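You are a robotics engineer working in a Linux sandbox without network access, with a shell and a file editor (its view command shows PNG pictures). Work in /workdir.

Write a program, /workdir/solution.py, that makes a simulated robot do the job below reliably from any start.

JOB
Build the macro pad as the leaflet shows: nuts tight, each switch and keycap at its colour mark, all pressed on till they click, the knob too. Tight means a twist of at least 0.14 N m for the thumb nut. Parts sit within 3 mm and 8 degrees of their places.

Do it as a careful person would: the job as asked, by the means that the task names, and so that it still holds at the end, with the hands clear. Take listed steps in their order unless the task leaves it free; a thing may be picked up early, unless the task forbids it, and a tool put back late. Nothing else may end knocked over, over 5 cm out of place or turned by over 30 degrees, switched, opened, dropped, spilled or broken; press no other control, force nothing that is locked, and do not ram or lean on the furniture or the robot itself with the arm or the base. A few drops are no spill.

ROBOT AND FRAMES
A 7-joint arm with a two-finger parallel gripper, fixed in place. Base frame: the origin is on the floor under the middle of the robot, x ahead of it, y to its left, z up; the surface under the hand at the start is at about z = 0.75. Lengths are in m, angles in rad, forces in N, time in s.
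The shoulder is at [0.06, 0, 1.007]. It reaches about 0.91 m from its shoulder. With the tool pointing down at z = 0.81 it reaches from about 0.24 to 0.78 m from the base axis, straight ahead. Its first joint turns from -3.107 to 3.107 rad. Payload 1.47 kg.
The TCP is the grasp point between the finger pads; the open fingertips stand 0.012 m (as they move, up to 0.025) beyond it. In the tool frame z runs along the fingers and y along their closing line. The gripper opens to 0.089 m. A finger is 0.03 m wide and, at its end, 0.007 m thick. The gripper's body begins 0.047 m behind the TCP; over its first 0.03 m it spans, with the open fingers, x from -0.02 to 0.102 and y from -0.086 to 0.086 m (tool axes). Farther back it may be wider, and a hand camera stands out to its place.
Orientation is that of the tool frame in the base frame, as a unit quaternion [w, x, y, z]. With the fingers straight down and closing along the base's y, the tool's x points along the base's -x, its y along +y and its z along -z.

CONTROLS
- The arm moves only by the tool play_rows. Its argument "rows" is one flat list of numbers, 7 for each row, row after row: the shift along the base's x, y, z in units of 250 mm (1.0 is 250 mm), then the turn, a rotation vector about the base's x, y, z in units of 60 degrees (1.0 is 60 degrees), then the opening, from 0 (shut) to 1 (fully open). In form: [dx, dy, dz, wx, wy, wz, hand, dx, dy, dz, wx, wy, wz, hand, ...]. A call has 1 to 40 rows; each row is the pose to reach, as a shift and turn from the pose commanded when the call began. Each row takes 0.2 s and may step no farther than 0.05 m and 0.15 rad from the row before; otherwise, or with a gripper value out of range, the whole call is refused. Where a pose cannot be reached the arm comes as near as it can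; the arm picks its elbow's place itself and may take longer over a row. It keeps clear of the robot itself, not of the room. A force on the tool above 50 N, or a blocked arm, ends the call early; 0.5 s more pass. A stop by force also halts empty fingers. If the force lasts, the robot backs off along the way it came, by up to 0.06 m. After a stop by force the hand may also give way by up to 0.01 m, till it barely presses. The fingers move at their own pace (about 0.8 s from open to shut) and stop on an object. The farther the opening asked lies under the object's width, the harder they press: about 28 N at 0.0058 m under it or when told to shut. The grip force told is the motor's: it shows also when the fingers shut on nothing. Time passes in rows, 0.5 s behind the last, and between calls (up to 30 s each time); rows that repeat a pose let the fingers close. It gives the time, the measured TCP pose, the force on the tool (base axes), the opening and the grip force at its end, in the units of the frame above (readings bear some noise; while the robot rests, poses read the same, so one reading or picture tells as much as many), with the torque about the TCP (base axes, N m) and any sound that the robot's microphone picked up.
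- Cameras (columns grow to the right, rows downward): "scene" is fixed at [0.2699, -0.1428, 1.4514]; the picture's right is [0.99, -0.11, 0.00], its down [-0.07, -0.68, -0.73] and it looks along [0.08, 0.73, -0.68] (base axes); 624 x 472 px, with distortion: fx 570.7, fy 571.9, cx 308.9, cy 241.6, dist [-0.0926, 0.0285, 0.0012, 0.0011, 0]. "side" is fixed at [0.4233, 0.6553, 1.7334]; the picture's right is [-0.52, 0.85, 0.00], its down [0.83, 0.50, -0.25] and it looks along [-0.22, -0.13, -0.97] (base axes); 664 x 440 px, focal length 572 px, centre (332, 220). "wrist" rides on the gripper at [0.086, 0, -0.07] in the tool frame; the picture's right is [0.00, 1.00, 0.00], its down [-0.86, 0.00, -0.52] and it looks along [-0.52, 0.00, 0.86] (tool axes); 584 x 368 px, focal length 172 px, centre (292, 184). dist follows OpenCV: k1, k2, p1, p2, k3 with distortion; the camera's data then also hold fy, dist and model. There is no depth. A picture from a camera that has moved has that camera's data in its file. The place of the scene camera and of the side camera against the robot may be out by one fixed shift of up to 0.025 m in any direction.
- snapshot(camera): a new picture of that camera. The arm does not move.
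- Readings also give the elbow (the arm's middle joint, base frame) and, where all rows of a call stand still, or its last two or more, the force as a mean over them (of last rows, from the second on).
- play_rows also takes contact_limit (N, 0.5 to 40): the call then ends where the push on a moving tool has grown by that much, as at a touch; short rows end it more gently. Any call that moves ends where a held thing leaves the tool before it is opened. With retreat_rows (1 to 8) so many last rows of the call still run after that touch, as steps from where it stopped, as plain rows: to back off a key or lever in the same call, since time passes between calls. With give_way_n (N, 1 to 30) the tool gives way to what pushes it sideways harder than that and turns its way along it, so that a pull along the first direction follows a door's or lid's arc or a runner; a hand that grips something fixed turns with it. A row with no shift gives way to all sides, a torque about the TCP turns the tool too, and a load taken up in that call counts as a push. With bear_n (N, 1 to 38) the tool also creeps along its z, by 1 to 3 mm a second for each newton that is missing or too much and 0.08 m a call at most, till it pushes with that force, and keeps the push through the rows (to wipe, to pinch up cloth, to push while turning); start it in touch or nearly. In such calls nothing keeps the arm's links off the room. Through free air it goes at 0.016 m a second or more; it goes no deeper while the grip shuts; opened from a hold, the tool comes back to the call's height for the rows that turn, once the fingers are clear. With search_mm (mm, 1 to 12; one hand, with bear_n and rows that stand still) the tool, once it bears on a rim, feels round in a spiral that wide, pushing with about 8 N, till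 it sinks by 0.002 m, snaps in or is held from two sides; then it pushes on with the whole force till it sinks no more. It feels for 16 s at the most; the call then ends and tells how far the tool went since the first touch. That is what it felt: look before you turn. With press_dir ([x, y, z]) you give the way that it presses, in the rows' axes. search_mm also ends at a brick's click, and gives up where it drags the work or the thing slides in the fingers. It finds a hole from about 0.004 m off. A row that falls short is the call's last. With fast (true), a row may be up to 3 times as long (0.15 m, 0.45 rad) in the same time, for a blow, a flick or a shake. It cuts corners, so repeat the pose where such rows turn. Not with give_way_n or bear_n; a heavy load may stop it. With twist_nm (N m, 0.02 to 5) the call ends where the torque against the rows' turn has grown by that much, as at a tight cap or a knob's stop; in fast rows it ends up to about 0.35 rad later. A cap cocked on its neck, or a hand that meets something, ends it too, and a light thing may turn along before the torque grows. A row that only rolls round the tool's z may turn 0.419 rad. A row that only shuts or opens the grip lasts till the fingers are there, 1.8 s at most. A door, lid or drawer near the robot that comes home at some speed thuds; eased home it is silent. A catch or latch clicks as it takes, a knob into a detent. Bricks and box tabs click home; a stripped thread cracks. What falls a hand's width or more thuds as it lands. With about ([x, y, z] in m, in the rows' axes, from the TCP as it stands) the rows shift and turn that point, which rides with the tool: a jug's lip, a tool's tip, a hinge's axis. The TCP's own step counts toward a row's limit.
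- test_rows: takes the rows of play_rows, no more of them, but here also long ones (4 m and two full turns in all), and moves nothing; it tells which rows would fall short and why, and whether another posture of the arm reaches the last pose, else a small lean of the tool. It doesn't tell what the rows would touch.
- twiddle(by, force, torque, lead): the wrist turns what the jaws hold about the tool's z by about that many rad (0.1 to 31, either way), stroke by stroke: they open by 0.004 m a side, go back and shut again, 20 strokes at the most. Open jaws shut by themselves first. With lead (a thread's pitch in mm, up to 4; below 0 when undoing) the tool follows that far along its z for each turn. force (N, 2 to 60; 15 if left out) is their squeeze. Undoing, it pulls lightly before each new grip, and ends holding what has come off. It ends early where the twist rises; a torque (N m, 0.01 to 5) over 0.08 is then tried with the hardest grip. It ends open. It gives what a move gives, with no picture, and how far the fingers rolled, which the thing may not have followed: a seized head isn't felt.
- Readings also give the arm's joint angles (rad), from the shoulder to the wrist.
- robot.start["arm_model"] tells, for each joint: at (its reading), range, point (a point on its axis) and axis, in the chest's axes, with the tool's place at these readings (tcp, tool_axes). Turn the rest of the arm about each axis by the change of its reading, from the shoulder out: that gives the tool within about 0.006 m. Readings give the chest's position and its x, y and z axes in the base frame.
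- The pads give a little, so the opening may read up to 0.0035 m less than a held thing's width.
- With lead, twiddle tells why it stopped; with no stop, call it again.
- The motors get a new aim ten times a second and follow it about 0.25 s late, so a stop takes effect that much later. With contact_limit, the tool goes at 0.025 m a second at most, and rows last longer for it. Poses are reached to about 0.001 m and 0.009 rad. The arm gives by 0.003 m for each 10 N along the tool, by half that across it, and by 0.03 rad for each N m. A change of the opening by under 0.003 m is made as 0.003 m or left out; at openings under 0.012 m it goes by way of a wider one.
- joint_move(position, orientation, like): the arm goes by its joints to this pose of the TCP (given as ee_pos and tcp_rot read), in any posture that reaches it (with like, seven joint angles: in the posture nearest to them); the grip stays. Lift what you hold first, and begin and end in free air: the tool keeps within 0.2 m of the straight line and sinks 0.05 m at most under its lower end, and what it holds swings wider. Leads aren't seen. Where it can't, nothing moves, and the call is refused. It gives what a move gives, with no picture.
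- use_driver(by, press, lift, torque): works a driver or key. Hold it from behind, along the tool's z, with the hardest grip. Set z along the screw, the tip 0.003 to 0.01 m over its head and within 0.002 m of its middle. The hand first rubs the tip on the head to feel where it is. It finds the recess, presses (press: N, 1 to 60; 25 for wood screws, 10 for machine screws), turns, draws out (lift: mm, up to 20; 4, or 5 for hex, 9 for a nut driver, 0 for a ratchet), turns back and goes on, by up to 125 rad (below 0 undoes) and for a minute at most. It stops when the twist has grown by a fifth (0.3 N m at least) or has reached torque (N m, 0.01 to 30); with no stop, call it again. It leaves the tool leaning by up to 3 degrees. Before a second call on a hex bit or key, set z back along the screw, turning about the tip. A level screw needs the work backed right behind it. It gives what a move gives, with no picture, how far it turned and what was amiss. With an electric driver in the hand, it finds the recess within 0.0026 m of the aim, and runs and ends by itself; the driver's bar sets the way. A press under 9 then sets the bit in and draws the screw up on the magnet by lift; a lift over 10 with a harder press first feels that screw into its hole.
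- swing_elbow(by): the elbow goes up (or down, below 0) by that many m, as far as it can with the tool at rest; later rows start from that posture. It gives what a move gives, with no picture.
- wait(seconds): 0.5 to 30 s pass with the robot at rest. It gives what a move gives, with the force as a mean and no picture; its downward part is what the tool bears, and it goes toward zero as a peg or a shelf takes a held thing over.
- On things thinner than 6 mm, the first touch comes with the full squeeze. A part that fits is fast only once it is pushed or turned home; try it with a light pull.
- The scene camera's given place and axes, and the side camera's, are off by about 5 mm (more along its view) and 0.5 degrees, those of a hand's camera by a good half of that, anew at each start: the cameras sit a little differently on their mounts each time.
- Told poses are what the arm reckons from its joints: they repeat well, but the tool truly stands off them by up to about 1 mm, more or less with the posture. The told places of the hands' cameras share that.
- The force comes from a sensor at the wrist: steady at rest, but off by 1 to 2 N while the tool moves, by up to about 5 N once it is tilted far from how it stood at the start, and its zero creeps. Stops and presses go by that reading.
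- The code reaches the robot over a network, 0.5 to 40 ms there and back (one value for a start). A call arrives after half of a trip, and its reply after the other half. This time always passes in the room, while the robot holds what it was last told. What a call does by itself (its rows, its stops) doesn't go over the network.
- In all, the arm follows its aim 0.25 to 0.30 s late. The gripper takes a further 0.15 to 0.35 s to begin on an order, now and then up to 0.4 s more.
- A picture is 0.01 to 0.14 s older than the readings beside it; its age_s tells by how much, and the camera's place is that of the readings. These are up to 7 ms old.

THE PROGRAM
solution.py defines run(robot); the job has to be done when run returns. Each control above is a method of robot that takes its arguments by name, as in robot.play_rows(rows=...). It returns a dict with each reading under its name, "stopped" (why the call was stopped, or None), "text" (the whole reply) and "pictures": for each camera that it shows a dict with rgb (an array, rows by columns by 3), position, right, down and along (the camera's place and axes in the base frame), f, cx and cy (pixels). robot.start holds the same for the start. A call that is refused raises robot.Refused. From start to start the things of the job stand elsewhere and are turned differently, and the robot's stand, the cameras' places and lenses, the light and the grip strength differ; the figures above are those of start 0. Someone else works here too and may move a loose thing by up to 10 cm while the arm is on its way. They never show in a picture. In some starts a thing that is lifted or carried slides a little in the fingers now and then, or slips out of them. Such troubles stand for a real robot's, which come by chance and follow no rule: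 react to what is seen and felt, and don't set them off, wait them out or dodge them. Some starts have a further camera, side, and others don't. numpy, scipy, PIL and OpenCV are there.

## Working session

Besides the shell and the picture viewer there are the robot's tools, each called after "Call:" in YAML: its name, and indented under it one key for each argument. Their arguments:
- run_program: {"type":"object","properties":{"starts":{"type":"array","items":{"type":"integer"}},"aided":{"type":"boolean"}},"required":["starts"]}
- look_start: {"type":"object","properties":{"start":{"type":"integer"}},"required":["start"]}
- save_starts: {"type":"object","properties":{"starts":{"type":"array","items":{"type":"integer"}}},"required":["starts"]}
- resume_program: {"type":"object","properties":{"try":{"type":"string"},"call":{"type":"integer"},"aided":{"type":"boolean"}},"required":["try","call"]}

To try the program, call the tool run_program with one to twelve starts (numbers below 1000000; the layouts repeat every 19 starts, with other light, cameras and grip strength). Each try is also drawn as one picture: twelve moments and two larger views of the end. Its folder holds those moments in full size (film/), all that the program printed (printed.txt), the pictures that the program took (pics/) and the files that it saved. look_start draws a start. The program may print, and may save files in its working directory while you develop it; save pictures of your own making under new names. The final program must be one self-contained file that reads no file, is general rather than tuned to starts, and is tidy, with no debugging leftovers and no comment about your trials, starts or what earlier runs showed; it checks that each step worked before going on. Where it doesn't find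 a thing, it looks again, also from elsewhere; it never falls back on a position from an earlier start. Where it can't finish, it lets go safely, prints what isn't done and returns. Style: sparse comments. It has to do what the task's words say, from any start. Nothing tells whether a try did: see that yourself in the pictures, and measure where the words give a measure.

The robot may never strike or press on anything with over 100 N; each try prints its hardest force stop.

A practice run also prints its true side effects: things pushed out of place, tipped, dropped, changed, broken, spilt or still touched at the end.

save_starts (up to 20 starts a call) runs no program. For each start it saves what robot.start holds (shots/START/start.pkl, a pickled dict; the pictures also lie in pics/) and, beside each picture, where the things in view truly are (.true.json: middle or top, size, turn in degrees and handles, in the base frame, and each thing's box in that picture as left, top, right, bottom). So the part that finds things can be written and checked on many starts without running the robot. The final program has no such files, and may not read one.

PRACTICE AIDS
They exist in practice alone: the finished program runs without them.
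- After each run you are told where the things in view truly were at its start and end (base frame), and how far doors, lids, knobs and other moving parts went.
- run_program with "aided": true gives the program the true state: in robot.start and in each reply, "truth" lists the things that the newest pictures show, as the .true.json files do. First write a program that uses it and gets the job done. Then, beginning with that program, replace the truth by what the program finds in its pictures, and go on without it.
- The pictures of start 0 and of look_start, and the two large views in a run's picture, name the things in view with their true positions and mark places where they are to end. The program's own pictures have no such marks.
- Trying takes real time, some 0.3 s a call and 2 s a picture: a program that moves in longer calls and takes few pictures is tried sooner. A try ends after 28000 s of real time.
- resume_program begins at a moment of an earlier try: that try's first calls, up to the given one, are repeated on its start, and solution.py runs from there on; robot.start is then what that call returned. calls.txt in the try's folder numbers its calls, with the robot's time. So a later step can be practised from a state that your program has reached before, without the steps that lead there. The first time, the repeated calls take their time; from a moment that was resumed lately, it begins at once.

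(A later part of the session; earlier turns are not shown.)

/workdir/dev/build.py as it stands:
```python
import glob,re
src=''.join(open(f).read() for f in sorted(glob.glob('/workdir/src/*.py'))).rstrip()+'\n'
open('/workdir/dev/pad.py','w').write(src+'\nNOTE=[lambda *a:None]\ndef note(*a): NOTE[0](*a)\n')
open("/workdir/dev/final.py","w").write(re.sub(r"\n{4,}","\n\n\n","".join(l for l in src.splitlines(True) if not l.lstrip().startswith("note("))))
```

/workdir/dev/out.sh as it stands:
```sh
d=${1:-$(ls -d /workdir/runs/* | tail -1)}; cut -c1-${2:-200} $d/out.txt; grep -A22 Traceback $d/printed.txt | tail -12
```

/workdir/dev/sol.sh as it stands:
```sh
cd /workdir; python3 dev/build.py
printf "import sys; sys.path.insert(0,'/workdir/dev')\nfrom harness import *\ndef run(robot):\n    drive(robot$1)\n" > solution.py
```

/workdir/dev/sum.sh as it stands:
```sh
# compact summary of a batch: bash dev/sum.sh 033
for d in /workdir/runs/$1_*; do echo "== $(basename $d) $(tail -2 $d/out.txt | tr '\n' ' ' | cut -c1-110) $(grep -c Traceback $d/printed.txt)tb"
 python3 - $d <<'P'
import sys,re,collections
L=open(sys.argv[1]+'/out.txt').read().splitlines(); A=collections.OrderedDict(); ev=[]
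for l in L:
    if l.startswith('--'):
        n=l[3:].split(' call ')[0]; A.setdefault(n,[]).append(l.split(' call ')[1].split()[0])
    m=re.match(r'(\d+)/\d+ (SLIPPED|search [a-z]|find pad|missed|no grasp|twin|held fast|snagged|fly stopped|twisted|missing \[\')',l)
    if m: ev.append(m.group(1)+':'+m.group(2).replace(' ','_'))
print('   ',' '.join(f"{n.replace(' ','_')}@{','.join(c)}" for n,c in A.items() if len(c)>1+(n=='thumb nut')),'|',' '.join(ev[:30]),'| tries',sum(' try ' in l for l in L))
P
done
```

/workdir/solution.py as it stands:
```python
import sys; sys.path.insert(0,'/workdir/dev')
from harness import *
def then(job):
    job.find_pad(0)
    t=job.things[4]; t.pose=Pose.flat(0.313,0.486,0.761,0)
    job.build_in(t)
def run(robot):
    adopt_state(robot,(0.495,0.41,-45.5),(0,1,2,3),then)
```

Call:
resume_program:
  try: "062_start310"
  call: 312

```text
start 310: the program ran to its end; ended at 779 s after 204 calls; force stops 0; side effects: none; picture: runs/070_start310/film.png
truly, at the start (base frame, m): circuit board middle [0.274, 0.586, 0.775], turned -40.0 degrees; spacer frame middle [0.213, 0.459, 0.766], turned 141.0 degrees; switch plate middle [0.251, 0.534, 0.765], turned -45.0 degrees; thumb nut middle [0.651, 0.301, 0.761], turned 12.0 degrees; thumb nut middle [0.656, 0.249, 0.761], turned -45.0 degrees; red key switch middle [0.52, 0.314, 0.764], turned -13.0 degrees; orange key switch middle [0.349, 0.419, 0.764], turned -131.0 degrees; yellow key switch middle [0.548, 0.23, 0.764], turned -45.0 degrees; green key switch middle [0.406, 0.371, 0.764], turned -45.0 degrees; blue key switch middle [0.513, 0.265, 0.764], turned -45.0 degrees; purple key switch middle [0.453, 0.32, 0.764], turned 78.0 degrees; red keycap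 middle [0.396, 0.327, 0.761], turned 141.0 degrees; orange keycap middle [0.455, 0.183, 0.761], turned -50.0 degrees; yellow keycap middle [0.357, 0.255, 0.761], turned -128.0 degrees; green keycap middle [0.457, 0.128, 0.759], turned -107.0 degrees; blue keycap middle [0.368, 0.362, 0.761], turned -26.0 degrees
truly, at the end (base frame, m): circuit board middle [0.495, 0.409, 0.779], turned -45.0 degrees; spacer frame middle [0.495, 0.409, 0.774], turned -45.0 degrees; switch plate middle [0.495, 0.409, 0.776], turned -46.0 degrees; thumb nut middle [0.572, 0.344, 0.783], turned 83.0 degrees; thumb nut middle [0.43, 0.487, 0.783], turned -103.0 degrees; red key switch middle [0.52, 0.314, 0.764], turned -13.0 degrees; orange key switch middle [0.349, 0.419, 0.764], turned -131.0 degrees; yellow key switch middle [0.548, 0.23, 0.764], turned -45.0 degrees; green key switch middle [0.407, 0.371, 0.764], turned -45.0 degrees; blue key switch middle [0.513, 0.265, 0.764], turned -45.0 degrees; purple key switch middle [0.453, 0.321, 0.764], turned 78.0 degrees; red keycap middle [0.396, 0.327, 0.761], turned 141.0 degrees; orange keycap middle [0.455, 0.183, 0.761], turned -50.0 degrees; yellow keycap middle [0.357, 0.256, 0.761], turned -128.0 degrees; green keycap middle [0.456, 0.127, 0.758], turned -103.0 degrees; blue keycap middle [0.368, 0.362, 0.761], turned -26.0 degrees
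```

```bash
cd /workdir && bash dev/out.sh runs/070_start310 170 | grep -v stroke | tail -28
```

```text
30/14 missing ['thumb nut']
52/24 find pad 0.60 [494.6 409.8 774.7]y-45.7t[-0.6 0.7]
56/26 confirm thumb nut 0.78 [311.7 486.3 760.7]y59.1t[-9.5 -0.6]
56/26 grasp False 9.51 0.60 22.0m 32.0m [-2.8 -1.6 23.7]y70.2t[22 -13.8]v
59/27 hover 0.87 [-0.2 0 -0]y-0.0t[-0 0]
60/27 touched [0.7 0.9 -0.4]mm 0.7m
62/27 gripped 21.5m [-0.4 0 0.2] 0.1m
65/28 in hand 0.70 [0.4 -0.1 0.3]y-0.0t[0 -0]
65/28 set down [303.4 392.8 784.9]y58.2t[21.6 -13.4]v
75/30 confirm thumb nut 0.63 [304.3 395.8 761.2]y0.0t[0 0]
75/30 grasp True 0.0m 0.62 21.5m 31.5m [0 0 22]y90.0t[0 0]v
78/31 hover 0.82 [0.1 -0.4 0]y0.0t[0 0]
80/31 gripped 21.5m [-0.5 -0.1 0.1] 0.7m
85/32 pad 0.20 0.17 [-0.2 -0.4 0]y0.3t[0 0]
107/42 find pad 0.64 [494.5 409.5 775.2]y-45.8t[-1 0.8]
111/43 pad 0.21 0.16 [-0.4 -1.2 0]y-0.6t[0 0]
111/43 in hand 0.86 [0.2 0 0.1]y0.0t[-0 0]
117/43 nut on -0.4m [-0.4 0.1 0.4]
118/43 pushed -0.4m [-0.4 -0.2 2.6]
120/43 turned 2.7m [-1.7 2.1 -5.8]
173/43 snug [-11 12.9 15.9 19.9 19.9]
182/43 snug [-6 13 11 8 8]
190/43 snug [-5 18 16 13 10]
198/43 snug [-0 19 19 18 15]
204/45 pad 0.60 0.51 [0.3 0.6 0]y0.2t[0 0]
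204/45 confirm thumb nut 0.78 [429.1 487.4 782.8]y0.0t[0 0]
204/45 BUILT thumb nut
CK 204
```

```bash
cd /workdir && bash dev/sol.sh "" && cp dev/final.py dev/final_v2.py
```

```text
(no output)
```

Call:
run_program:
  starts: [317,318,319,320,321,322,331]

```text
start 317: the program ran to its end; ended at 1055 s after 700 calls; force stops 0; side effects: none; picture: runs/071_start317/film.png
truly, at the start (base frame, m): circuit board middle [0.238, 0.797, 0.765], turned 106.0 degrees; spacer frame middle [0.119, 0.614, 0.766], turned -45.0 degrees; switch plate middle [0.18, 0.675, 0.765], turned -45.0 degrees; thumb nut middle [0.529, 0.414, 0.761], turned -113.0 degrees; thumb nut middle [0.619, 0.36, 0.761], turned 6.0 degrees; red key switch middle [0.399, 0.461, 0.764], turned 141.0 degrees; orange key switch middle [0.292, 0.567, 0.764], turned -171.0 degrees; yellow key switch middle [0.503, 0.362, 0.764], turned -119.0 degrees; green key switch middle [0.317, 0.54, 0.764], turned 66.0 degrees; blue key switch middle [0.461, 0.42, 0.764], turned 112.0 degrees; purple key switch middle [0.349, 0.471, 0.764], turned 126.0 degrees; red keycap middle [0.26, 0.451, 0.761], turned -78.0 degrees; orange keycap middle [0.423, 0.374, 0.761], turned -66.0 degrees; yellow keycap middle [0.305, 0.412, 0.761], turned -150.0 degrees; green keycap middle [0.462, 0.321, 0.761], turned -61.0 degrees; blue keycap middle [0.259, 0.533, 0.761], turned -16.0 degrees
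truly, at the end (base frame, m): circuit board middle [0.423, 0.551, 0.779], turned -45.0 degrees; spacer frame middle [0.424, 0.551, 0.774], turned -45.0 degrees; switch plate middle [0.423, 0.551, 0.776], turned -45.0 degrees; thumb nut middle [0.5, 0.486, 0.783], turned -32.0 degrees; thumb nut middle [0.357, 0.628, 0.783], turned 140.0 degrees; red key switch middle [0.371, 0.602, 0.78], turned 135.0 degrees; orange key switch middle [0.387, 0.586, 0.78], turned -45.0 degrees; yellow key switch middle [0.403, 0.57, 0.78], turned -45.0 degrees; green key switch middle [0.419, 0.554, 0.78], turned -135.0 degrees; blue key switch middle [0.435, 0.538, 0.78], turned 135.0 degrees; purple key switch middle [0.451, 0.522, 0.78], turned -135.0 degrees; red keycap middle [0.371, 0.602, 0.79], turned -45.0 degrees; orange keycap middle [0.387, 0.586, 0.79], turned -45.0 degrees; yellow keycap middle [0.403, 0.57, 0.79], turned -135.0 degrees; green keycap middle [0.419, 0.554, 0.79], turned -45.0 degrees; blue keycap middle [0.435, 0.538, 0.79], turned -45.0 degrees

start 318: the program ran to its end; ended at 1111 s after 714 calls; force stops 0; side effects: none; picture: runs/071_start318/film.png
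truly, at the start (base frame, m): circuit board middle [0.2, 0.644, 0.772], turned 159.0 degrees; spacer frame middle [0.119, 0.472, 0.766], turned -45.0 degrees; switch plate middle [0.18, 0.534, 0.765], turned -45.0 degrees; thumb nut middle [0.527, 0.307, 0.761], turned -136.0 degrees; thumb nut middle [0.601, 0.235, 0.761], turned 173.0 degrees; red key switch middle [0.422, 0.287, 0.764], turned -131.0 degrees; orange key switch middle [0.312, 0.445, 0.764], turned -180.0 degrees; yellow key switch middle [0.475, 0.219, 0.764], turned -43.0 degrees; green key switch middle [0.349, 0.39, 0.764], turned 168.0 degrees; blue key switch middle [0.442, 0.265, 0.764], turned -45.0 degrees; purple key switch middle [0.398, 0.34, 0.764], turned 24.0 degrees; red keycap middle [0.303, 0.341, 0.761], turned -179.0 degrees; orange keycap middle [0.368, 0.202, 0.761], turned -144.0 degrees; yellow keycap middle [0.322, 0.287, 0.761], turned -45.0 degrees; green keycap middle [0.414, 0.178, 0.761], turned -14.0 degrees; blue keycap middle [0.226, 0.376, 0.761], turned 17.0 degrees
truly, at the end (base frame, m): circuit board middle [0.424, 0.41, 0.779], turned -45.0 degrees; spacer frame middle [0.424, 0.41, 0.774], turned -45.0 degrees; switch plate middle [0.423, 0.41, 0.776], turned -45.0 degrees; thumb nut middle [0.501, 0.345, 0.783], turned -113.0 degrees; thumb nut middle [0.358, 0.487, 0.783], turned -100.0 degrees; red key switch middle [0.372, 0.461, 0.78], turned 45.0 degrees; orange key switch middle [0.388, 0.445, 0.78], turned 45.0 degrees; yellow key switch middle [0.404, 0.429, 0.78], turned 45.0 degrees; green key switch middle [0.42, 0.414, 0.78], turned -45.0 degrees; blue key switch middle [0.436, 0.398, 0.78], turned -45.0 degrees; purple key switch middle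 [0.452, 0.382, 0.78], turned 45.0 degrees; red keycap middle [0.372, 0.461, 0.79], turned -45.0 degrees; orange keycap middle [0.388, 0.445, 0.79], turned -45.0 degrees; yellow keycap middle [0.404, 0.429, 0.79], turned -45.0 degrees; green keycap middle [0.42, 0.414, 0.79], turned 135.0 degrees; blue keycap middle [0.436, 0.398, 0.79], turned 135.0 degrees

start 319: the program ran to its end; ended at 1072 s after 698 calls; force stops 0; side effects: none; picture: runs/071_start319/film.png
truly, at the start (base frame, m): circuit board middle [0.194, 0.522, 0.775], turned 137.0 degrees; spacer frame middle [0.119, 0.472, 0.766], turned -45.0 degrees; switch plate middle [0.18, 0.534, 0.765], turned -45.0 degrees; thumb nut middle [0.543, 0.292, 0.761], turned -45.0 degrees; thumb nut middle [0.629, 0.259, 0.761], turned 45.0 degrees; red key switch middle [0.376, 0.289, 0.764], turned 104.0 degrees; orange key switch middle [0.302, 0.43, 0.764], turned 140.0 degrees; yellow key switch middle [0.505, 0.201, 0.764], turned -80.0 degrees; green key switch middle [0.318, 0.355, 0.764], turned 170.0 degrees; blue key switch middle [0.426, 0.23, 0.764], turned 41.0 degrees; purple key switch middle [0.407, 0.352, 0.764], turned 176.0 degrees; red keycap middle [0.286, 0.322, 0.761], turned -45.0 degrees; orange keycap middle [0.388, 0.162, 0.761], turned 92.0 degrees; yellow keycap middle [0.275, 0.268, 0.761], turned -20.0 degrees; green keycap middle [0.411, 0.122, 0.761], turned 130.0 degrees; blue keycap middle [0.234, 0.308, 0.761], turned 72.0 degrees
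truly, at the end (base frame, m): circuit board middle [0.425, 0.41, 0.779], turned -45.0 degrees; spacer frame middle [0.425, 0.41, 0.774], turned -45.0 degrees; switch plate middle [0.425, 0.411, 0.776], turned -45.0 degrees; thumb nut middle [0.501, 0.345, 0.783], turned 21.0 degrees; thumb nut middle [0.359, 0.488, 0.783], turned -94.0 degrees; red key switch middle [0.374, 0.462, 0.78], turned 135.0 degrees; orange key switch middle [0.39, 0.446, 0.78], turned 134.0 degrees; yellow key switch middle [0.406, 0.43, 0.78], turned 45.0 degrees; green key switch middle [0.422, 0.414, 0.78], turned -45.0 degrees; blue key switch middle [0.437, 0.398, 0.78], turned 45.0 degrees; purple key switch middle [0.453, 0.382, 0.78], turned -136.0 degrees; red keycap middle [0.374, 0.462, 0.79], turned 45.0 degrees; orange keycap middle [0.39, 0.446, 0.79], turned 135.0 degrees; yellow keycap middle [0.406, 0.43, 0.79], turned 135.0 degrees; green keycap middle [0.422, 0.414, 0.79], turned -46.0 degrees; blue keycap middle [0.437, 0.398, 0.79], turned 45.0 degrees

start 320: the program ran to its end; ended at 1225 s after 783 calls; force stops 0; side effects: none; picture: runs/071_start320/film.png
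truly, at the start (base frame, m): circuit board middle [0.111, 0.779, 0.771], turned 104.0 degrees; spacer frame middle [0.012, 0.578, 0.766], turned -45.0 degrees; switch plate middle [0.078, 0.63, 0.765], turned 140.0 degrees; thumb nut middle [0.5, 0.411, 0.76], turned 41.0 degrees; thumb nut middle [0.479, 0.355, 0.761], turned -45.0 degrees; red key switch middle [0.3, 0.407, 0.764], turned -45.0 degrees; orange key switch middle [0.177, 0.524, 0.764], turned -19.0 degrees; yellow key switch middle [0.412, 0.377, 0.764], turned 178.0 degrees; green key switch middle [0.203, 0.456, 0.764], turned 170.0 degrees; blue key switch middle [0.336, 0.371, 0.764], turned -45.0 degrees; purple key switch middle [0.265, 0.442, 0.764], turned -45.0 degrees; red keycap middle [0.145, 0.421, 0.761], turned 52.0 degrees; orange keycap middle [0.275, 0.286, 0.761], turned 143.0 degrees; yellow keycap middle [0.162, 0.371, 0.761], turned 76.0 degrees; green keycap middle [0.319, 0.302, 0.761], turned 28.0 degrees; blue keycap middle [0.102, 0.436, 0.761], turned 47.0 degrees
truly, at the end (base frame, m): circuit board middle [0.316, 0.513, 0.779], turned -45.0 degrees; spacer frame middle [0.317, 0.513, 0.774], turned -45.0 degrees; switch plate middle [0.317, 0.512, 0.776], turned -45.0 degrees; thumb nut middle [0.25, 0.589, 0.783], turned 147.0 degrees; thumb nut middle [0.394, 0.447, 0.783], turned 5.0 degrees; red key switch middle [0.266, 0.563, 0.78], turned 44.0 degrees; orange key switch middle [0.282, 0.547, 0.78], turned -45.0 degrees; yellow key switch middle [0.298, 0.531, 0.78], turned -135.0 degrees; green key switch middle [0.314, 0.515, 0.78], turned 136.0 degrees; blue key switch middle [0.33, 0.5, 0.78], turned -45.0 degrees; purple key switch middle [0.346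, 0.484, 0.78], turned -45.0 degrees; red keycap middle [0.266, 0.563, 0.79], turned 45.0 degrees; orange keycap middle [0.282, 0.547, 0.79], turned 135.0 degrees; yellow keycap middle [0.298, 0.531, 0.79], turned 45.0 degrees; green keycap middle [0.314, 0.515, 0.79], turned 45.0 degrees; blue keycap middle [0.33, 0.5, 0.79], turned 46.0 degrees

start 321: the program ran to its end; ended at 1194 s after 760 calls; force stops 0; side effects: none; picture: runs/071_start321/film.png
truly, at the start (base frame, m): circuit board middle [0.201, 0.606, 0.769], turned -143.0 degrees; spacer frame middle [0.083, 0.437, 0.766], turned -45.0 degrees; switch plate middle [0.144, 0.498, 0.765], turned -45.0 degrees; thumb nut middle [0.486, 0.241, 0.761], turned 71.0 degrees; thumb nut middle [0.571, 0.241, 0.761], turned -134.0 degrees; red key switch middle [0.387, 0.284, 0.764], turned 53.0 degrees; orange key switch middle [0.269, 0.415, 0.764], turned -169.0 degrees; yellow key switch middle [0.426, 0.207, 0.764], turned -169.0 degrees; green key switch middle [0.333, 0.33, 0.764], turned -19.0 degrees; blue key switch middle [0.373, 0.248, 0.764], turned -56.0 degrees; purple key switch middle [0.321, 0.266, 0.764], turned -20.0 degrees; red keycap middle [0.207, 0.279, 0.761], turned 123.0 degrees; orange keycap middle [0.338, 0.166, 0.761], turned -156.0 degrees; yellow keycap middle [0.243, 0.212, 0.76], turned -156.0 degrees; green keycap middle [0.4, 0.099, 0.761], turned 122.0 degrees; blue keycap middle [0.229, 0.33, 0.761], turned -161.0 degrees
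truly, at the end (base frame, m): circuit board middle [0.389, 0.375, 0.779], turned -45.0 degrees; spacer frame middle [0.389, 0.374, 0.774], turned -46.0 degrees; switch plate middle [0.389, 0.375, 0.776], turned -45.0 degrees; thumb nut middle [0.465, 0.308, 0.783], turned 96.0 degrees; thumb nut middle [0.324, 0.452, 0.783], turned 91.0 degrees; red key switch middle [0.338, 0.426, 0.78], turned 44.0 degrees; orange key switch middle [0.354, 0.41, 0.78], turned -45.0 degrees; yellow key switch middle [0.37, 0.394, 0.78], turned -135.0 degrees; green key switch middle [0.386, 0.378, 0.78], turned 135.0 degrees; blue key switch middle [0.402, 0.362, 0.78], turned 45.0 degrees; purple key switch middle [0.417, 0.346, 0.78], turned 134.0 degrees; red keycap middle [0.338, 0.426, 0.79], turned 135.0 degrees; orange keycap middle [0.354, 0.41, 0.79], turned -136.0 degrees; yellow keycap middle [0.37, 0.394, 0.79], turned -136.0 degrees; green keycap middle [0.386, 0.378, 0.79], turned -45.0 degrees; blue keycap middle [0.402, 0.362, 0.79], turned -45.0 degrees

start 322: the program ran to its end; ended at 1283 s after 804 calls; force stops 0; side effects: none; picture: runs/071_start322/film.png
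truly, at the start (base frame, m): circuit board middle [0.212, 0.81, 0.773], turned 149.0 degrees; spacer frame middle [0.154, 0.649, 0.766], turned -45.0 degrees; switch plate middle [0.22, 0.703, 0.765], turned -47.0 degrees; thumb nut middle [0.578, 0.468, 0.761], turned -45.0 degrees; thumb nut middle [0.64, 0.479, 0.761], turned 50.0 degrees; red key switch middle [0.459, 0.463, 0.764], turned -52.0 degrees; orange key switch middle [0.322, 0.564, 0.764], turned 20.0 degrees; yellow key switch middle [0.512, 0.407, 0.764], turned -45.0 degrees; green key switch middle [0.385, 0.564, 0.764], turned 135.0 degrees; blue key switch middle [0.47, 0.395, 0.764], turned -83.0 degrees; purple key switch middle [0.406, 0.513, 0.764], turned -45.0 degrees; red keycap middle [0.322, 0.489, 0.761], turned -125.0 degrees; orange keycap middle [0.428, 0.393, 0.761], turned -45.0 degrees; yellow keycap middle [0.332, 0.439, 0.761], turned 173.0 degrees; green keycap middle [0.463, 0.357, 0.761], turned -45.0 degrees; blue keycap middle [0.27, 0.499, 0.761], turned 75.0 degrees
truly, at the end (base frame, m): circuit board middle [0.459, 0.585, 0.779], turned -45.0 degrees; spacer frame middle [0.458, 0.585, 0.774], turned -45.0 degrees; switch plate middle [0.459, 0.585, 0.776], turned -44.0 degrees; thumb nut middle [0.536, 0.52, 0.783], turned 33.0 degrees; thumb nut middle [0.392, 0.662, 0.783], turned 42.0 degrees; red key switch middle [0.407, 0.635, 0.78], turned -44.0 degrees; orange key switch middle [0.423, 0.62, 0.78], turned 45.0 degrees; yellow key switch middle [0.439, 0.604, 0.78], turned -44.0 degrees; green key switch middle [0.455, 0.588, 0.78], turned 136.0 degrees; blue key switch middle [0.471, 0.572, 0.78], turned -44.0 degrees; purple key switch middle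 [0.488, 0.557, 0.78], turned -44.0 degrees; red keycap middle [0.407, 0.635, 0.79], turned -135.0 degrees; orange keycap middle [0.423, 0.62, 0.79], turned 135.0 degrees; yellow keycap middle [0.439, 0.604, 0.79], turned -45.0 degrees; green keycap middle [0.455, 0.588, 0.79], turned 135.0 degrees; blue keycap middle [0.471, 0.572, 0.79], turned 45.0 degrees

start 331: the program ran to its end; ended at 1077 s after 699 calls; force stops 0; side effects: none; picture: runs/071_start331/film.png
truly, at the start (base frame, m): circuit board middle [0.739, 0.474, 0.769], turned -124.0 degrees; spacer frame middle [0.538, 0.405, 0.766], turned 95.0 degrees; switch plate middle [0.605, 0.4, 0.765], turned -90.0 degrees; thumb nut middle [0.641, -0.055, 0.761], turned -94.0 degrees; thumb nut middle [0.624, -0.119, 0.761], turned 159.0 degrees; red key switch middle [0.571, 0.096, 0.764], turned -10.0 degrees; orange key switch middle [0.6, 0.225, 0.764], turned -90.0 degrees; yellow key switch middle [0.6, -0.025, 0.764], turned -90.0 degrees; green key switch middle [0.571, 0.205, 0.764], turned 176.0 degrees; blue key switch middle [0.578, 0.009, 0.764], turned -4.0 degrees; purple key switch middle [0.6, 0.125, 0.764], turned -90.0 degrees; red keycap middle [0.514, 0.193, 0.761], turned 15.0 degrees; orange keycap middle [0.478, 0.028, 0.761], turned -47.0 degrees; yellow keycap middle [0.468, 0.148, 0.759], turned -105.0 degrees; green keycap middle [0.505, -0.051, 0.761], turned 37.0 degrees; blue keycap middle [0.535, 0.24, 0.761], turned 152.0 degrees
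truly, at the end (base frame, m): circuit board middle [0.69, 0.14, 0.779], turned -90.0 degrees; spacer frame middle [0.69, 0.14, 0.774], turned -90.0 degrees; switch plate middle [0.69, 0.14, 0.776], turned -90.0 degrees; thumb nut middle [0.699, 0.039, 0.783], turned -67.0 degrees; thumb nut middle [0.698, 0.241, 0.783], turned -144.0 degrees; red key switch middle [0.69, 0.212, 0.78], turned 90.0 degrees; orange key switch middle [0.69, 0.19, 0.78], turned 90.0 degrees; yellow key switch middle [0.69, 0.167, 0.78], turned 0.0 degrees; green key switch middle [0.69, 0.145, 0.78], turned -90.0 degrees; blue key switch middle [0.69, 0.122, 0.78], turned 0.0 degrees; purple key switch middle [0.691, 0.1, 0.78], turned -90.0 degrees; red keycap middle [0.69, 0.212, 0.79], turned 0.0 degrees; orange keycap middle [0.69, 0.19, 0.79], turned 90.0 degrees; yellow keycap middle [0.69, 0.167, 0.79], turned -90.0 degrees; green keycap middle [0.69, 0.145, 0.79], turned -180.0 degrees; blue keycap middle [0.69, 0.122, 0.79], turned -90.0 degrees
```

```bash
cd /workdir && bash dev/sum.sh 071 | cut -c1-230; cat > dev/z20.py <<'E'
import glob,re,collections,sys,numpy as np
S=collections.defaultdict(list)
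for f in sorted(glob.glob(f'/workdir/runs/{sys.argv[1]}_*/out.txt')):
    k=None
    for l in open(f):
        if l.startswith('--'): k=l[3:].split(' call')[0].split()[-1]; c=False
        m=re.match(r'\d+/\d+ (search|bear) -?[\d.]+m.* (True|False)',l)
        if m: c=m.group(2)=='True'
        m=re.match(r'\d+/\d+ press (\d+) .* (True|False) (-?[\d.]+)m',l)
        if m: S[k,'clicked' if c else '-','press'+m.group(1),m.group(2)].append(float(m.group(3)))
for k in sorted(S): print(k,len(S[k]),np.percentile(S[k],[0,50,100]).round(1))
E
python3 dev/z20.py 071
```

```text
== 071_start317 ALL DONE end 700 814s  0tb
    thumb_nut@123,221,235 | 235:SLIPPED | tries 3
== 071_start318 ALL DONE end 714 825s  0tb
    orange_switch@328,347 yellow_switch@378,391 | 391:SLIPPED 538:twisted 655:twisted | tries 3
== 071_start319 ALL DONE end 698 822s  0tb
     | 27:missing_[' 128:search_s 558:twisted 611:twisted 669:twisted | tries 7
== 071_start320 ALL DONE end 783 947s  0tb
    thumb_nut@131,281,300 purple_keycap@703,726 | 52:twisted 416:search_o 708:twisted | tries 3
== 071_start321 ALL DONE end 760 877s  0tb
    yellow_keycap@559,579 blue_keycap@634,645 knob@706,730 | 73:find_pad 639:twisted 650:search_b | tries 3
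== 071_start322 ALL DONE end 804 908s  0tb
    circuit_board@36,54,84 thumb_nut@171,254,272 |  | tries 3
== 071_start331 ALL DONE end 699 798s  0tb
    thumb_nut@125,132,217 yellow_keycap@529,549 | 137:search_t 551:twisted | tries 3
('keycap', 'clicked', 'press16', 'False') 42 [-0.8 -0.3  0.1]
('knob', '-', 'press16', 'False') 3 [-0.3  0.4  0.5]
('knob', '-', 'press16', 'True') 1 [0. 0. 0.]
('knob', '-', 'press23', 'True') 3 [-0.7  0.1  0.1]
('knob', 'clicked', 'press16', 'False') 3 [-0.4 -0.2  0.1]
('switch', '-', 'press16', 'True') 35 [-0.8 -0.5 -0.2]
('switch', 'clicked', 'press16', 'False') 7 [-0.9 -0.6 -0.2]
```

```bash
cd /workdir; python3 dev/build.py; python3 dev/lint.py; wc -l dev/final.py; cmp dev/final.py dev/final_v2.py && echo same; cat solution.py | head -30; ls runs | tail -10
```

```text
unused def run
unused global _
unused global _
default never overridden evolve rounds
default never overridden fit_part span
default never overridden between turn_step
default never overridden hide_gripper margin
unused arg looks pose
unused arg unlikely R
longest 149 comments 32
1942 dev/final.py
same
import sys; sys.path.insert(0,'/workdir/dev')
from harness import *
def run(robot):
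    drive(robot)
068_start314
069_start238
070_start310
071_start317
071_start318
071_start319
071_start320
071_start321
071_start322
071_start331
```

```bash
cd /workdir; cp dev/final.py solution.py; grep -n "open(\|import \|pickle\|note(" solution.py | head -20
```

```text
2:import copy
3:from contextlib import suppress
5:import cv2
6:import numpy as np
7:from scipy.optimize import least_squares
8:from scipy.spatial.transform import Rotation
```

Call:
run_program:
  starts: [400,401,402,403,404,405]

```text
start 400: the program ran to its end; ended at 432 s after 270 calls; force stops 0; side effects: none; picture: runs/072_start400/film.png
truly, at the start (base frame, m): circuit board middle [0.253, 0.667, 0.773], turned 143.0 degrees; spacer frame middle [0.225, 0.579, 0.766], turned -45.0 degrees; switch plate middle [0.21, 0.674, 0.764], turned 134.0 degrees; thumb nut middle [0.649, 0.398, 0.761], turned -45.0 degrees; thumb nut middle [0.66, 0.31, 0.761], turned -51.0 degrees; red key switch middle [0.525, 0.418, 0.764], turned -123.0 degrees; orange key switch middle [0.374, 0.561, 0.764], turned 92.0 degrees; yellow key switch middle [0.583, 0.336, 0.764], turned -45.0 degrees; green key switch middle [0.425, 0.477, 0.764], turned 47.0 degrees; blue key switch middle [0.548, 0.325, 0.764], turned 151.0 degrees; purple key switch middle [0.477, 0.442, 0.764], turned -45.0 degrees; red keycap middle [0.385, 0.455, 0.761], turned -152.0 degrees; orange keycap middle [0.474, 0.287, 0.761], turned 3.0 degrees; yellow keycap middle [0.438, 0.407, 0.761], turned 30.0 degrees; green keycap middle [0.534, 0.287, 0.761], turned -45.0 degrees; blue keycap middle [0.334, 0.434, 0.761], turned -17.0 degrees
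truly, at the end (base frame, m): circuit board middle [0.53, 0.515, 0.779], turned -45.0 degrees; spacer frame middle [0.531, 0.516, 0.774], turned -45.0 degrees; switch plate middle [0.216, 0.679, 0.763], turned 140.0 degrees; thumb nut middle [0.649, 0.398, 0.761], turned -45.0 degrees; thumb nut middle [0.66, 0.31, 0.761], turned -51.0 degrees; red key switch middle [0.525, 0.418, 0.764], turned -123.0 degrees; orange key switch middle [0.374, 0.561, 0.764], turned 92.0 degrees; yellow key switch middle [0.583, 0.336, 0.764], turned -45.0 degrees; green key switch middle [0.426, 0.477, 0.764], turned 47.0 degrees; blue key switch middle [0.548, 0.325, 0.764], turned 151.0 degrees; purple key switch middle [0.477, 0.442, 0.764], turned -45.0 degrees; red keycap middle [0.385, 0.455, 0.761], turned -152.0 degrees; orange keycap middle [0.474, 0.287, 0.761], turned 3.0 degrees; yellow keycap middle [0.438, 0.407, 0.761], turned 30.0 degrees; green keycap middle [0.534, 0.287, 0.761], turned -45.0 degrees; blue keycap middle [0.334, 0.434, 0.761], turned -17.0 degrees
Stopped: the switch plate won't go on. Not done: switch plate, thumb nut, thumb nut, red switch, orange switch, yellow switch, green switch, blue switch, purple switch, red keycap, orange keycap, yellow keycap, green keycap, blue keycap, purple keycap, knob

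start 401: the program ran to its end; ended at 1132 s after 756 calls; force stops 0; side effects: none; picture: runs/072_start401/film.png
truly, at the start (base frame, m): circuit board middle [0.185, 0.764, 0.77], turned 7.0 degrees; spacer frame middle [0.13, 0.563, 0.763], turned -45.0 degrees; switch plate middle [0.145, 0.64, 0.765], turned -45.0 degrees; thumb nut middle [0.527, 0.449, 0.76], turned 148.0 degrees; thumb nut middle [0.484, 0.325, 0.761], turned -116.0 degrees; red key switch middle [0.371, 0.407, 0.764], turned -45.0 degrees; orange key switch middle [0.265, 0.466, 0.764], turned 137.0 degrees; yellow key switch middle [0.442, 0.336, 0.764], turned -45.0 degrees; green key switch middle [0.3, 0.477, 0.764], turned -45.0 degrees; blue key switch middle [0.406, 0.371, 0.764], turned -45.0 degrees; purple key switch middle [0.322, 0.421, 0.764], turned 83.0 degrees; red keycap middle [0.247, 0.384, 0.761], turned -64.0 degrees; orange keycap middle [0.299, 0.299, 0.761], turned 161.0 degrees; yellow keycap middle [0.286, 0.393, 0.761], turned -45.0 degrees; green keycap middle [0.377, 0.311, 0.761], turned 172.0 degrees; blue keycap middle [0.151, 0.437, 0.759], turned 174.0 degrees
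truly, at the end (base frame, m): circuit board middle [0.388, 0.514, 0.779], turned -45.0 degrees; spacer frame middle [0.389, 0.515, 0.774], turned -45.0 degrees; switch plate middle [0.389, 0.515, 0.776], turned -45.0 degrees; thumb nut middle [0.323, 0.593, 0.783], turned -115.0 degrees; thumb nut middle [0.465, 0.449, 0.783], turned -166.0 degrees; red key switch middle [0.338, 0.566, 0.78], turned -45.0 degrees; orange key switch middle [0.354, 0.55, 0.78], turned 135.0 degrees; yellow key switch middle [0.37, 0.534, 0.78], turned -45.0 degrees; green key switch middle [0.386, 0.518, 0.78], turned -45.0 degrees; blue key switch middle [0.401, 0.502, 0.78], turned -45.0 degrees; purple key switch middle [0.417, 0.486, 0.78], turned 135.0 degrees; red keycap middle [0.338, 0.566, 0.79], turned 45.0 degrees; orange keycap middle [0.354, 0.55, 0.79], turned -135.0 degrees; yellow keycap middle [0.37, 0.534, 0.79], turned -45.0 degrees; green keycap middle [0.386, 0.518, 0.79], turned -136.0 degrees; blue keycap middle [0.401, 0.502, 0.79], turned -45.0 degrees
The macro pad is built.

start 402: the program ran to its end; ended at 1247 s after 793 calls; force stops 0; side effects: none; picture: runs/072_start402/film.png
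truly, at the start (base frame, m): circuit board middle [0.027, 0.651, 0.775], turned -66.0 degrees; spacer frame middle [0.013, 0.508, 0.766], turned -45.0 degrees; switch plate middle [0.074, 0.569, 0.765], turned -45.0 degrees; thumb nut middle [0.455, 0.282, 0.761], turned -144.0 degrees; thumb nut middle [0.501, 0.272, 0.761], turned -132.0 degrees; red key switch middle [0.294, 0.354, 0.764], turned -12.0 degrees; orange key switch middle [0.21, 0.448, 0.764], turned 80.0 degrees; yellow key switch middle [0.392, 0.304, 0.764], turned 142.0 degrees; green key switch middle [0.23, 0.407, 0.764], turned -45.0 degrees; blue key switch middle [0.318, 0.325, 0.764], turned 80.0 degrees; purple key switch middle [0.229, 0.351, 0.764], turned -29.0 degrees; red keycap middle [0.18, 0.357, 0.761], turned -45.0 degrees; orange keycap middle [0.286, 0.251, 0.761], turned -45.0 degrees; yellow keycap middle [0.161, 0.292, 0.76], turned -136.0 degrees; green keycap middle [0.299, 0.168, 0.761], turned -44.0 degrees; blue keycap middle [0.097, 0.348, 0.759], turned -94.0 degrees
truly, at the end (base frame, m): circuit board middle [0.319, 0.444, 0.779], turned -45.0 degrees; spacer frame middle [0.318, 0.444, 0.774], turned -45.0 degrees; switch plate middle [0.319, 0.445, 0.776], turned -45.0 degrees; thumb nut middle [0.396, 0.379, 0.783], turned -64.0 degrees; thumb nut middle [0.252, 0.521, 0.783], turned -34.0 degrees; red key switch middle [0.268, 0.495, 0.78], turned 135.0 degrees; orange key switch middle [0.284, 0.48, 0.78], turned 136.0 degrees; yellow key switch middle [0.3, 0.464, 0.78], turned 136.0 degrees; green key switch middle [0.316, 0.448, 0.78], turned 45.0 degrees; blue key switch middle [0.332, 0.432, 0.78], turned -135.0 degrees; purple key switch middle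 [0.348, 0.416, 0.78], turned 45.0 degrees; red keycap middle [0.268, 0.495, 0.79], turned -45.0 degrees; orange keycap middle [0.284, 0.48, 0.79], turned -44.0 degrees; yellow keycap middle [0.242, 0.452, 0.761], turned -126.0 degrees; green keycap middle [0.299, 0.168, 0.761], turned -44.0 degrees; blue keycap middle [0.095, 0.347, 0.758], turned -99.0 degrees
Stopped: the yellow keycap won't go on. Not done: yellow keycap, green keycap, blue keycap, purple keycap, knob

start 403: the program ran to its end; ended at 1334 s after 895 calls; force stops 0; side effects: none; picture: runs/072_start403/film.png
truly, at the start (base frame, m): circuit board middle [0.255, 0.619, 0.773], turned 131.0 degrees; spacer frame middle [0.235, 0.455, 0.764], turned 135.0 degrees; switch plate middle [0.215, 0.569, 0.765], turned -45.0 degrees; thumb nut middle [0.564, 0.328, 0.761], turned 115.0 degrees; thumb nut middle [0.635, 0.346, 0.76], turned -157.0 degrees; red key switch middle [0.442, 0.336, 0.764], turned -45.0 degrees; orange key switch middle [0.351, 0.481, 0.764], turned 32.0 degrees; yellow key switch middle [0.513, 0.265, 0.764], turned -45.0 degrees; green key switch middle [0.385, 0.403, 0.764], turned 44.0 degrees; blue key switch middle [0.512, 0.31, 0.764], turned 132.0 degrees; purple key switch middle [0.438, 0.398, 0.764], turned -114.0 degrees; red keycap middle [0.345, 0.385, 0.761], turned -66.0 degrees; orange keycap middle [0.428, 0.251, 0.761], turned -45.0 degrees; yellow keycap middle [0.329, 0.265, 0.76], turned -86.0 degrees; green keycap middle [0.451, 0.205, 0.761], turned -148.0 degrees; blue keycap middle [0.279, 0.343, 0.761], turned 139.0 degrees
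truly, at the end (base frame, m): circuit board middle [0.458, 0.445, 0.779], turned -45.0 degrees; spacer frame middle [0.459, 0.445, 0.774], turned -45.0 degrees; switch plate middle [0.458, 0.445, 0.776], turned -45.0 degrees; thumb nut middle [0.536, 0.379, 0.783], turned -177.0 degrees; thumb nut middle [0.393, 0.522, 0.783], turned -79.0 degrees; red key switch middle [0.407, 0.496, 0.78], turned 45.0 degrees; orange key switch middle [0.423, 0.48, 0.78], turned 135.0 degrees; yellow key switch middle [0.439, 0.464, 0.78], turned 135.0 degrees; green key switch middle [0.455, 0.448, 0.78], turned 45.0 degrees; blue key switch middle [0.471, 0.433, 0.78], turned 135.0 degrees; purple key switch middle [0.487, 0.417, 0.78], turned -45.0 degrees; red keycap middle [0.407, 0.496, 0.79], turned 45.0 degrees; orange keycap middle [0.423, 0.48, 0.79], turned -44.0 degrees; yellow keycap middle [0.439, 0.464, 0.79], turned -135.0 degrees; green keycap middle [0.455, 0.448, 0.79], turned 46.0 degrees; blue keycap middle [0.471, 0.433, 0.79], turned 135.0 degrees
The macro pad is built.

start 404: the program ran to its end; ended at 1252 s after 829 calls; force stops 0; side effects: none; picture: runs/072_start404/film.png
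truly, at the start (base frame, m): circuit board middle [0.328, 0.604, 0.775], turned -63.0 degrees; spacer frame middle [0.258, 0.514, 0.766], turned 134.0 degrees; switch plate middle [0.286, 0.569, 0.765], turned -45.0 degrees; thumb nut middle [0.649, 0.327, 0.761], turned -45.0 degrees; thumb nut middle [0.696, 0.303, 0.761], turned -157.0 degrees; red key switch middle [0.513, 0.336, 0.764], turned -45.0 degrees; orange key switch middle [0.405, 0.415, 0.764], turned -36.0 degrees; yellow key switch middle [0.568, 0.226, 0.764], turned 116.0 degrees; green key switch middle [0.442, 0.407, 0.764], turned -45.0 degrees; blue key switch middle [0.548, 0.301, 0.764], turned -45.0 degrees; purple key switch middle [0.518, 0.384, 0.764], turned -58.0 degrees; red keycap middle [0.364, 0.297, 0.759], turned -145.0 degrees; orange keycap middle [0.438, 0.225, 0.759], turned -60.0 degrees; yellow keycap middle [0.428, 0.322, 0.761], turned -45.0 degrees; green keycap middle [0.481, 0.208, 0.761], turned -12.0 degrees; blue keycap middle [0.331, 0.336, 0.76], turned -159.0 degrees
truly, at the end (base frame, m): circuit board middle [0.531, 0.446, 0.779], turned -46.0 degrees; spacer frame middle [0.531, 0.446, 0.774], turned -46.0 degrees; switch plate middle [0.531, 0.446, 0.776], turned -46.0 degrees; thumb nut middle [0.607, 0.379, 0.783], turned 19.0 degrees; thumb nut middle [0.466, 0.523, 0.783], turned -75.0 degrees; red key switch middle [0.481, 0.497, 0.78], turned 44.0 degrees; orange key switch middle [0.496, 0.481, 0.78], turned -46.0 degrees; yellow key switch middle [0.512, 0.465, 0.78], turned -136.0 degrees; green key switch middle [0.528, 0.449, 0.78], turned 134.0 degrees; blue key switch middle [0.543, 0.433, 0.78], turned 134.0 degrees; purple key switch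 middle [0.559, 0.416, 0.78], turned 43.0 degrees; red keycap middle [0.481, 0.497, 0.79], turned -136.0 degrees; orange keycap middle [0.496, 0.481, 0.79], turned -46.0 degrees; yellow keycap middle [0.512, 0.465, 0.79], turned -46.0 degrees; green keycap middle [0.528, 0.449, 0.79], turned 135.0 degrees; blue keycap middle [0.543, 0.433, 0.79], turned 44.0 degrees
The macro pad is built.

start 405: the program ran to its end; ended at 1159 s after 736 calls; force stops 0; side effects: none; picture: runs/072_start405/film.png
truly, at the start (base frame, m): circuit board middle [0.274, 0.586, 0.775], turned -40.0 degrees; spacer frame middle [0.213, 0.459, 0.766], turned 141.0 degrees; switch plate middle [0.251, 0.534, 0.765], turned -45.0 degrees; thumb nut middle [0.651, 0.301, 0.761], turned 12.0 degrees; thumb nut middle [0.656, 0.249, 0.761], turned -45.0 degrees; red key switch middle [0.52, 0.314, 0.764], turned -13.0 degrees; orange key switch middle [0.349, 0.419, 0.764], turned -131.0 degrees; yellow key switch middle [0.548, 0.23, 0.764], turned -45.0 degrees; green key switch middle [0.406, 0.371, 0.764], turned -45.0 degrees; blue key switch middle [0.513, 0.265, 0.764], turned -45.0 degrees; purple key switch middle [0.453, 0.32, 0.764], turned 78.0 degrees; red keycap middle [0.396, 0.327, 0.761], turned 141.0 degrees; orange keycap middle [0.455, 0.183, 0.761], turned -50.0 degrees; yellow keycap middle [0.357, 0.255, 0.761], turned -128.0 degrees; green keycap middle [0.457, 0.128, 0.759], turned -107.0 degrees; blue keycap middle [0.368, 0.362, 0.761], turned -26.0 degrees
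truly, at the end (base frame, m): circuit board middle [0.495, 0.411, 0.779], turned -46.0 degrees; spacer frame middle [0.495, 0.41, 0.774], turned -46.0 degrees; switch plate middle [0.495, 0.411, 0.776], turned -46.0 degrees; thumb nut middle [0.571, 0.344, 0.783], turned 38.0 degrees; thumb nut middle [0.43, 0.488, 0.783], turned 39.0 degrees; red key switch middle [0.445, 0.462, 0.78], turned -46.0 degrees; orange key switch middle [0.461, 0.446, 0.78], turned -136.0 degrees; yellow key switch middle [0.477, 0.43, 0.78], turned 44.0 degrees; green key switch middle [0.492, 0.414, 0.78], turned -46.0 degrees; blue key switch middle [0.508, 0.398, 0.78], turned 134.0 degrees; purple key switch middle [0.524, 0.382, 0.78], turned -136.0 degrees; red keycap middle [0.445, 0.462, 0.79], turned -46.0 degrees; orange keycap middle [0.461, 0.446, 0.79], turned 134.0 degrees; yellow keycap middle [0.477, 0.43, 0.79], turned -135.0 degrees; green keycap middle [0.492, 0.414, 0.79], turned 44.0 degrees; blue keycap middle [0.508, 0.398, 0.79], turned 133.0 degrees
The macro pad is built.
```

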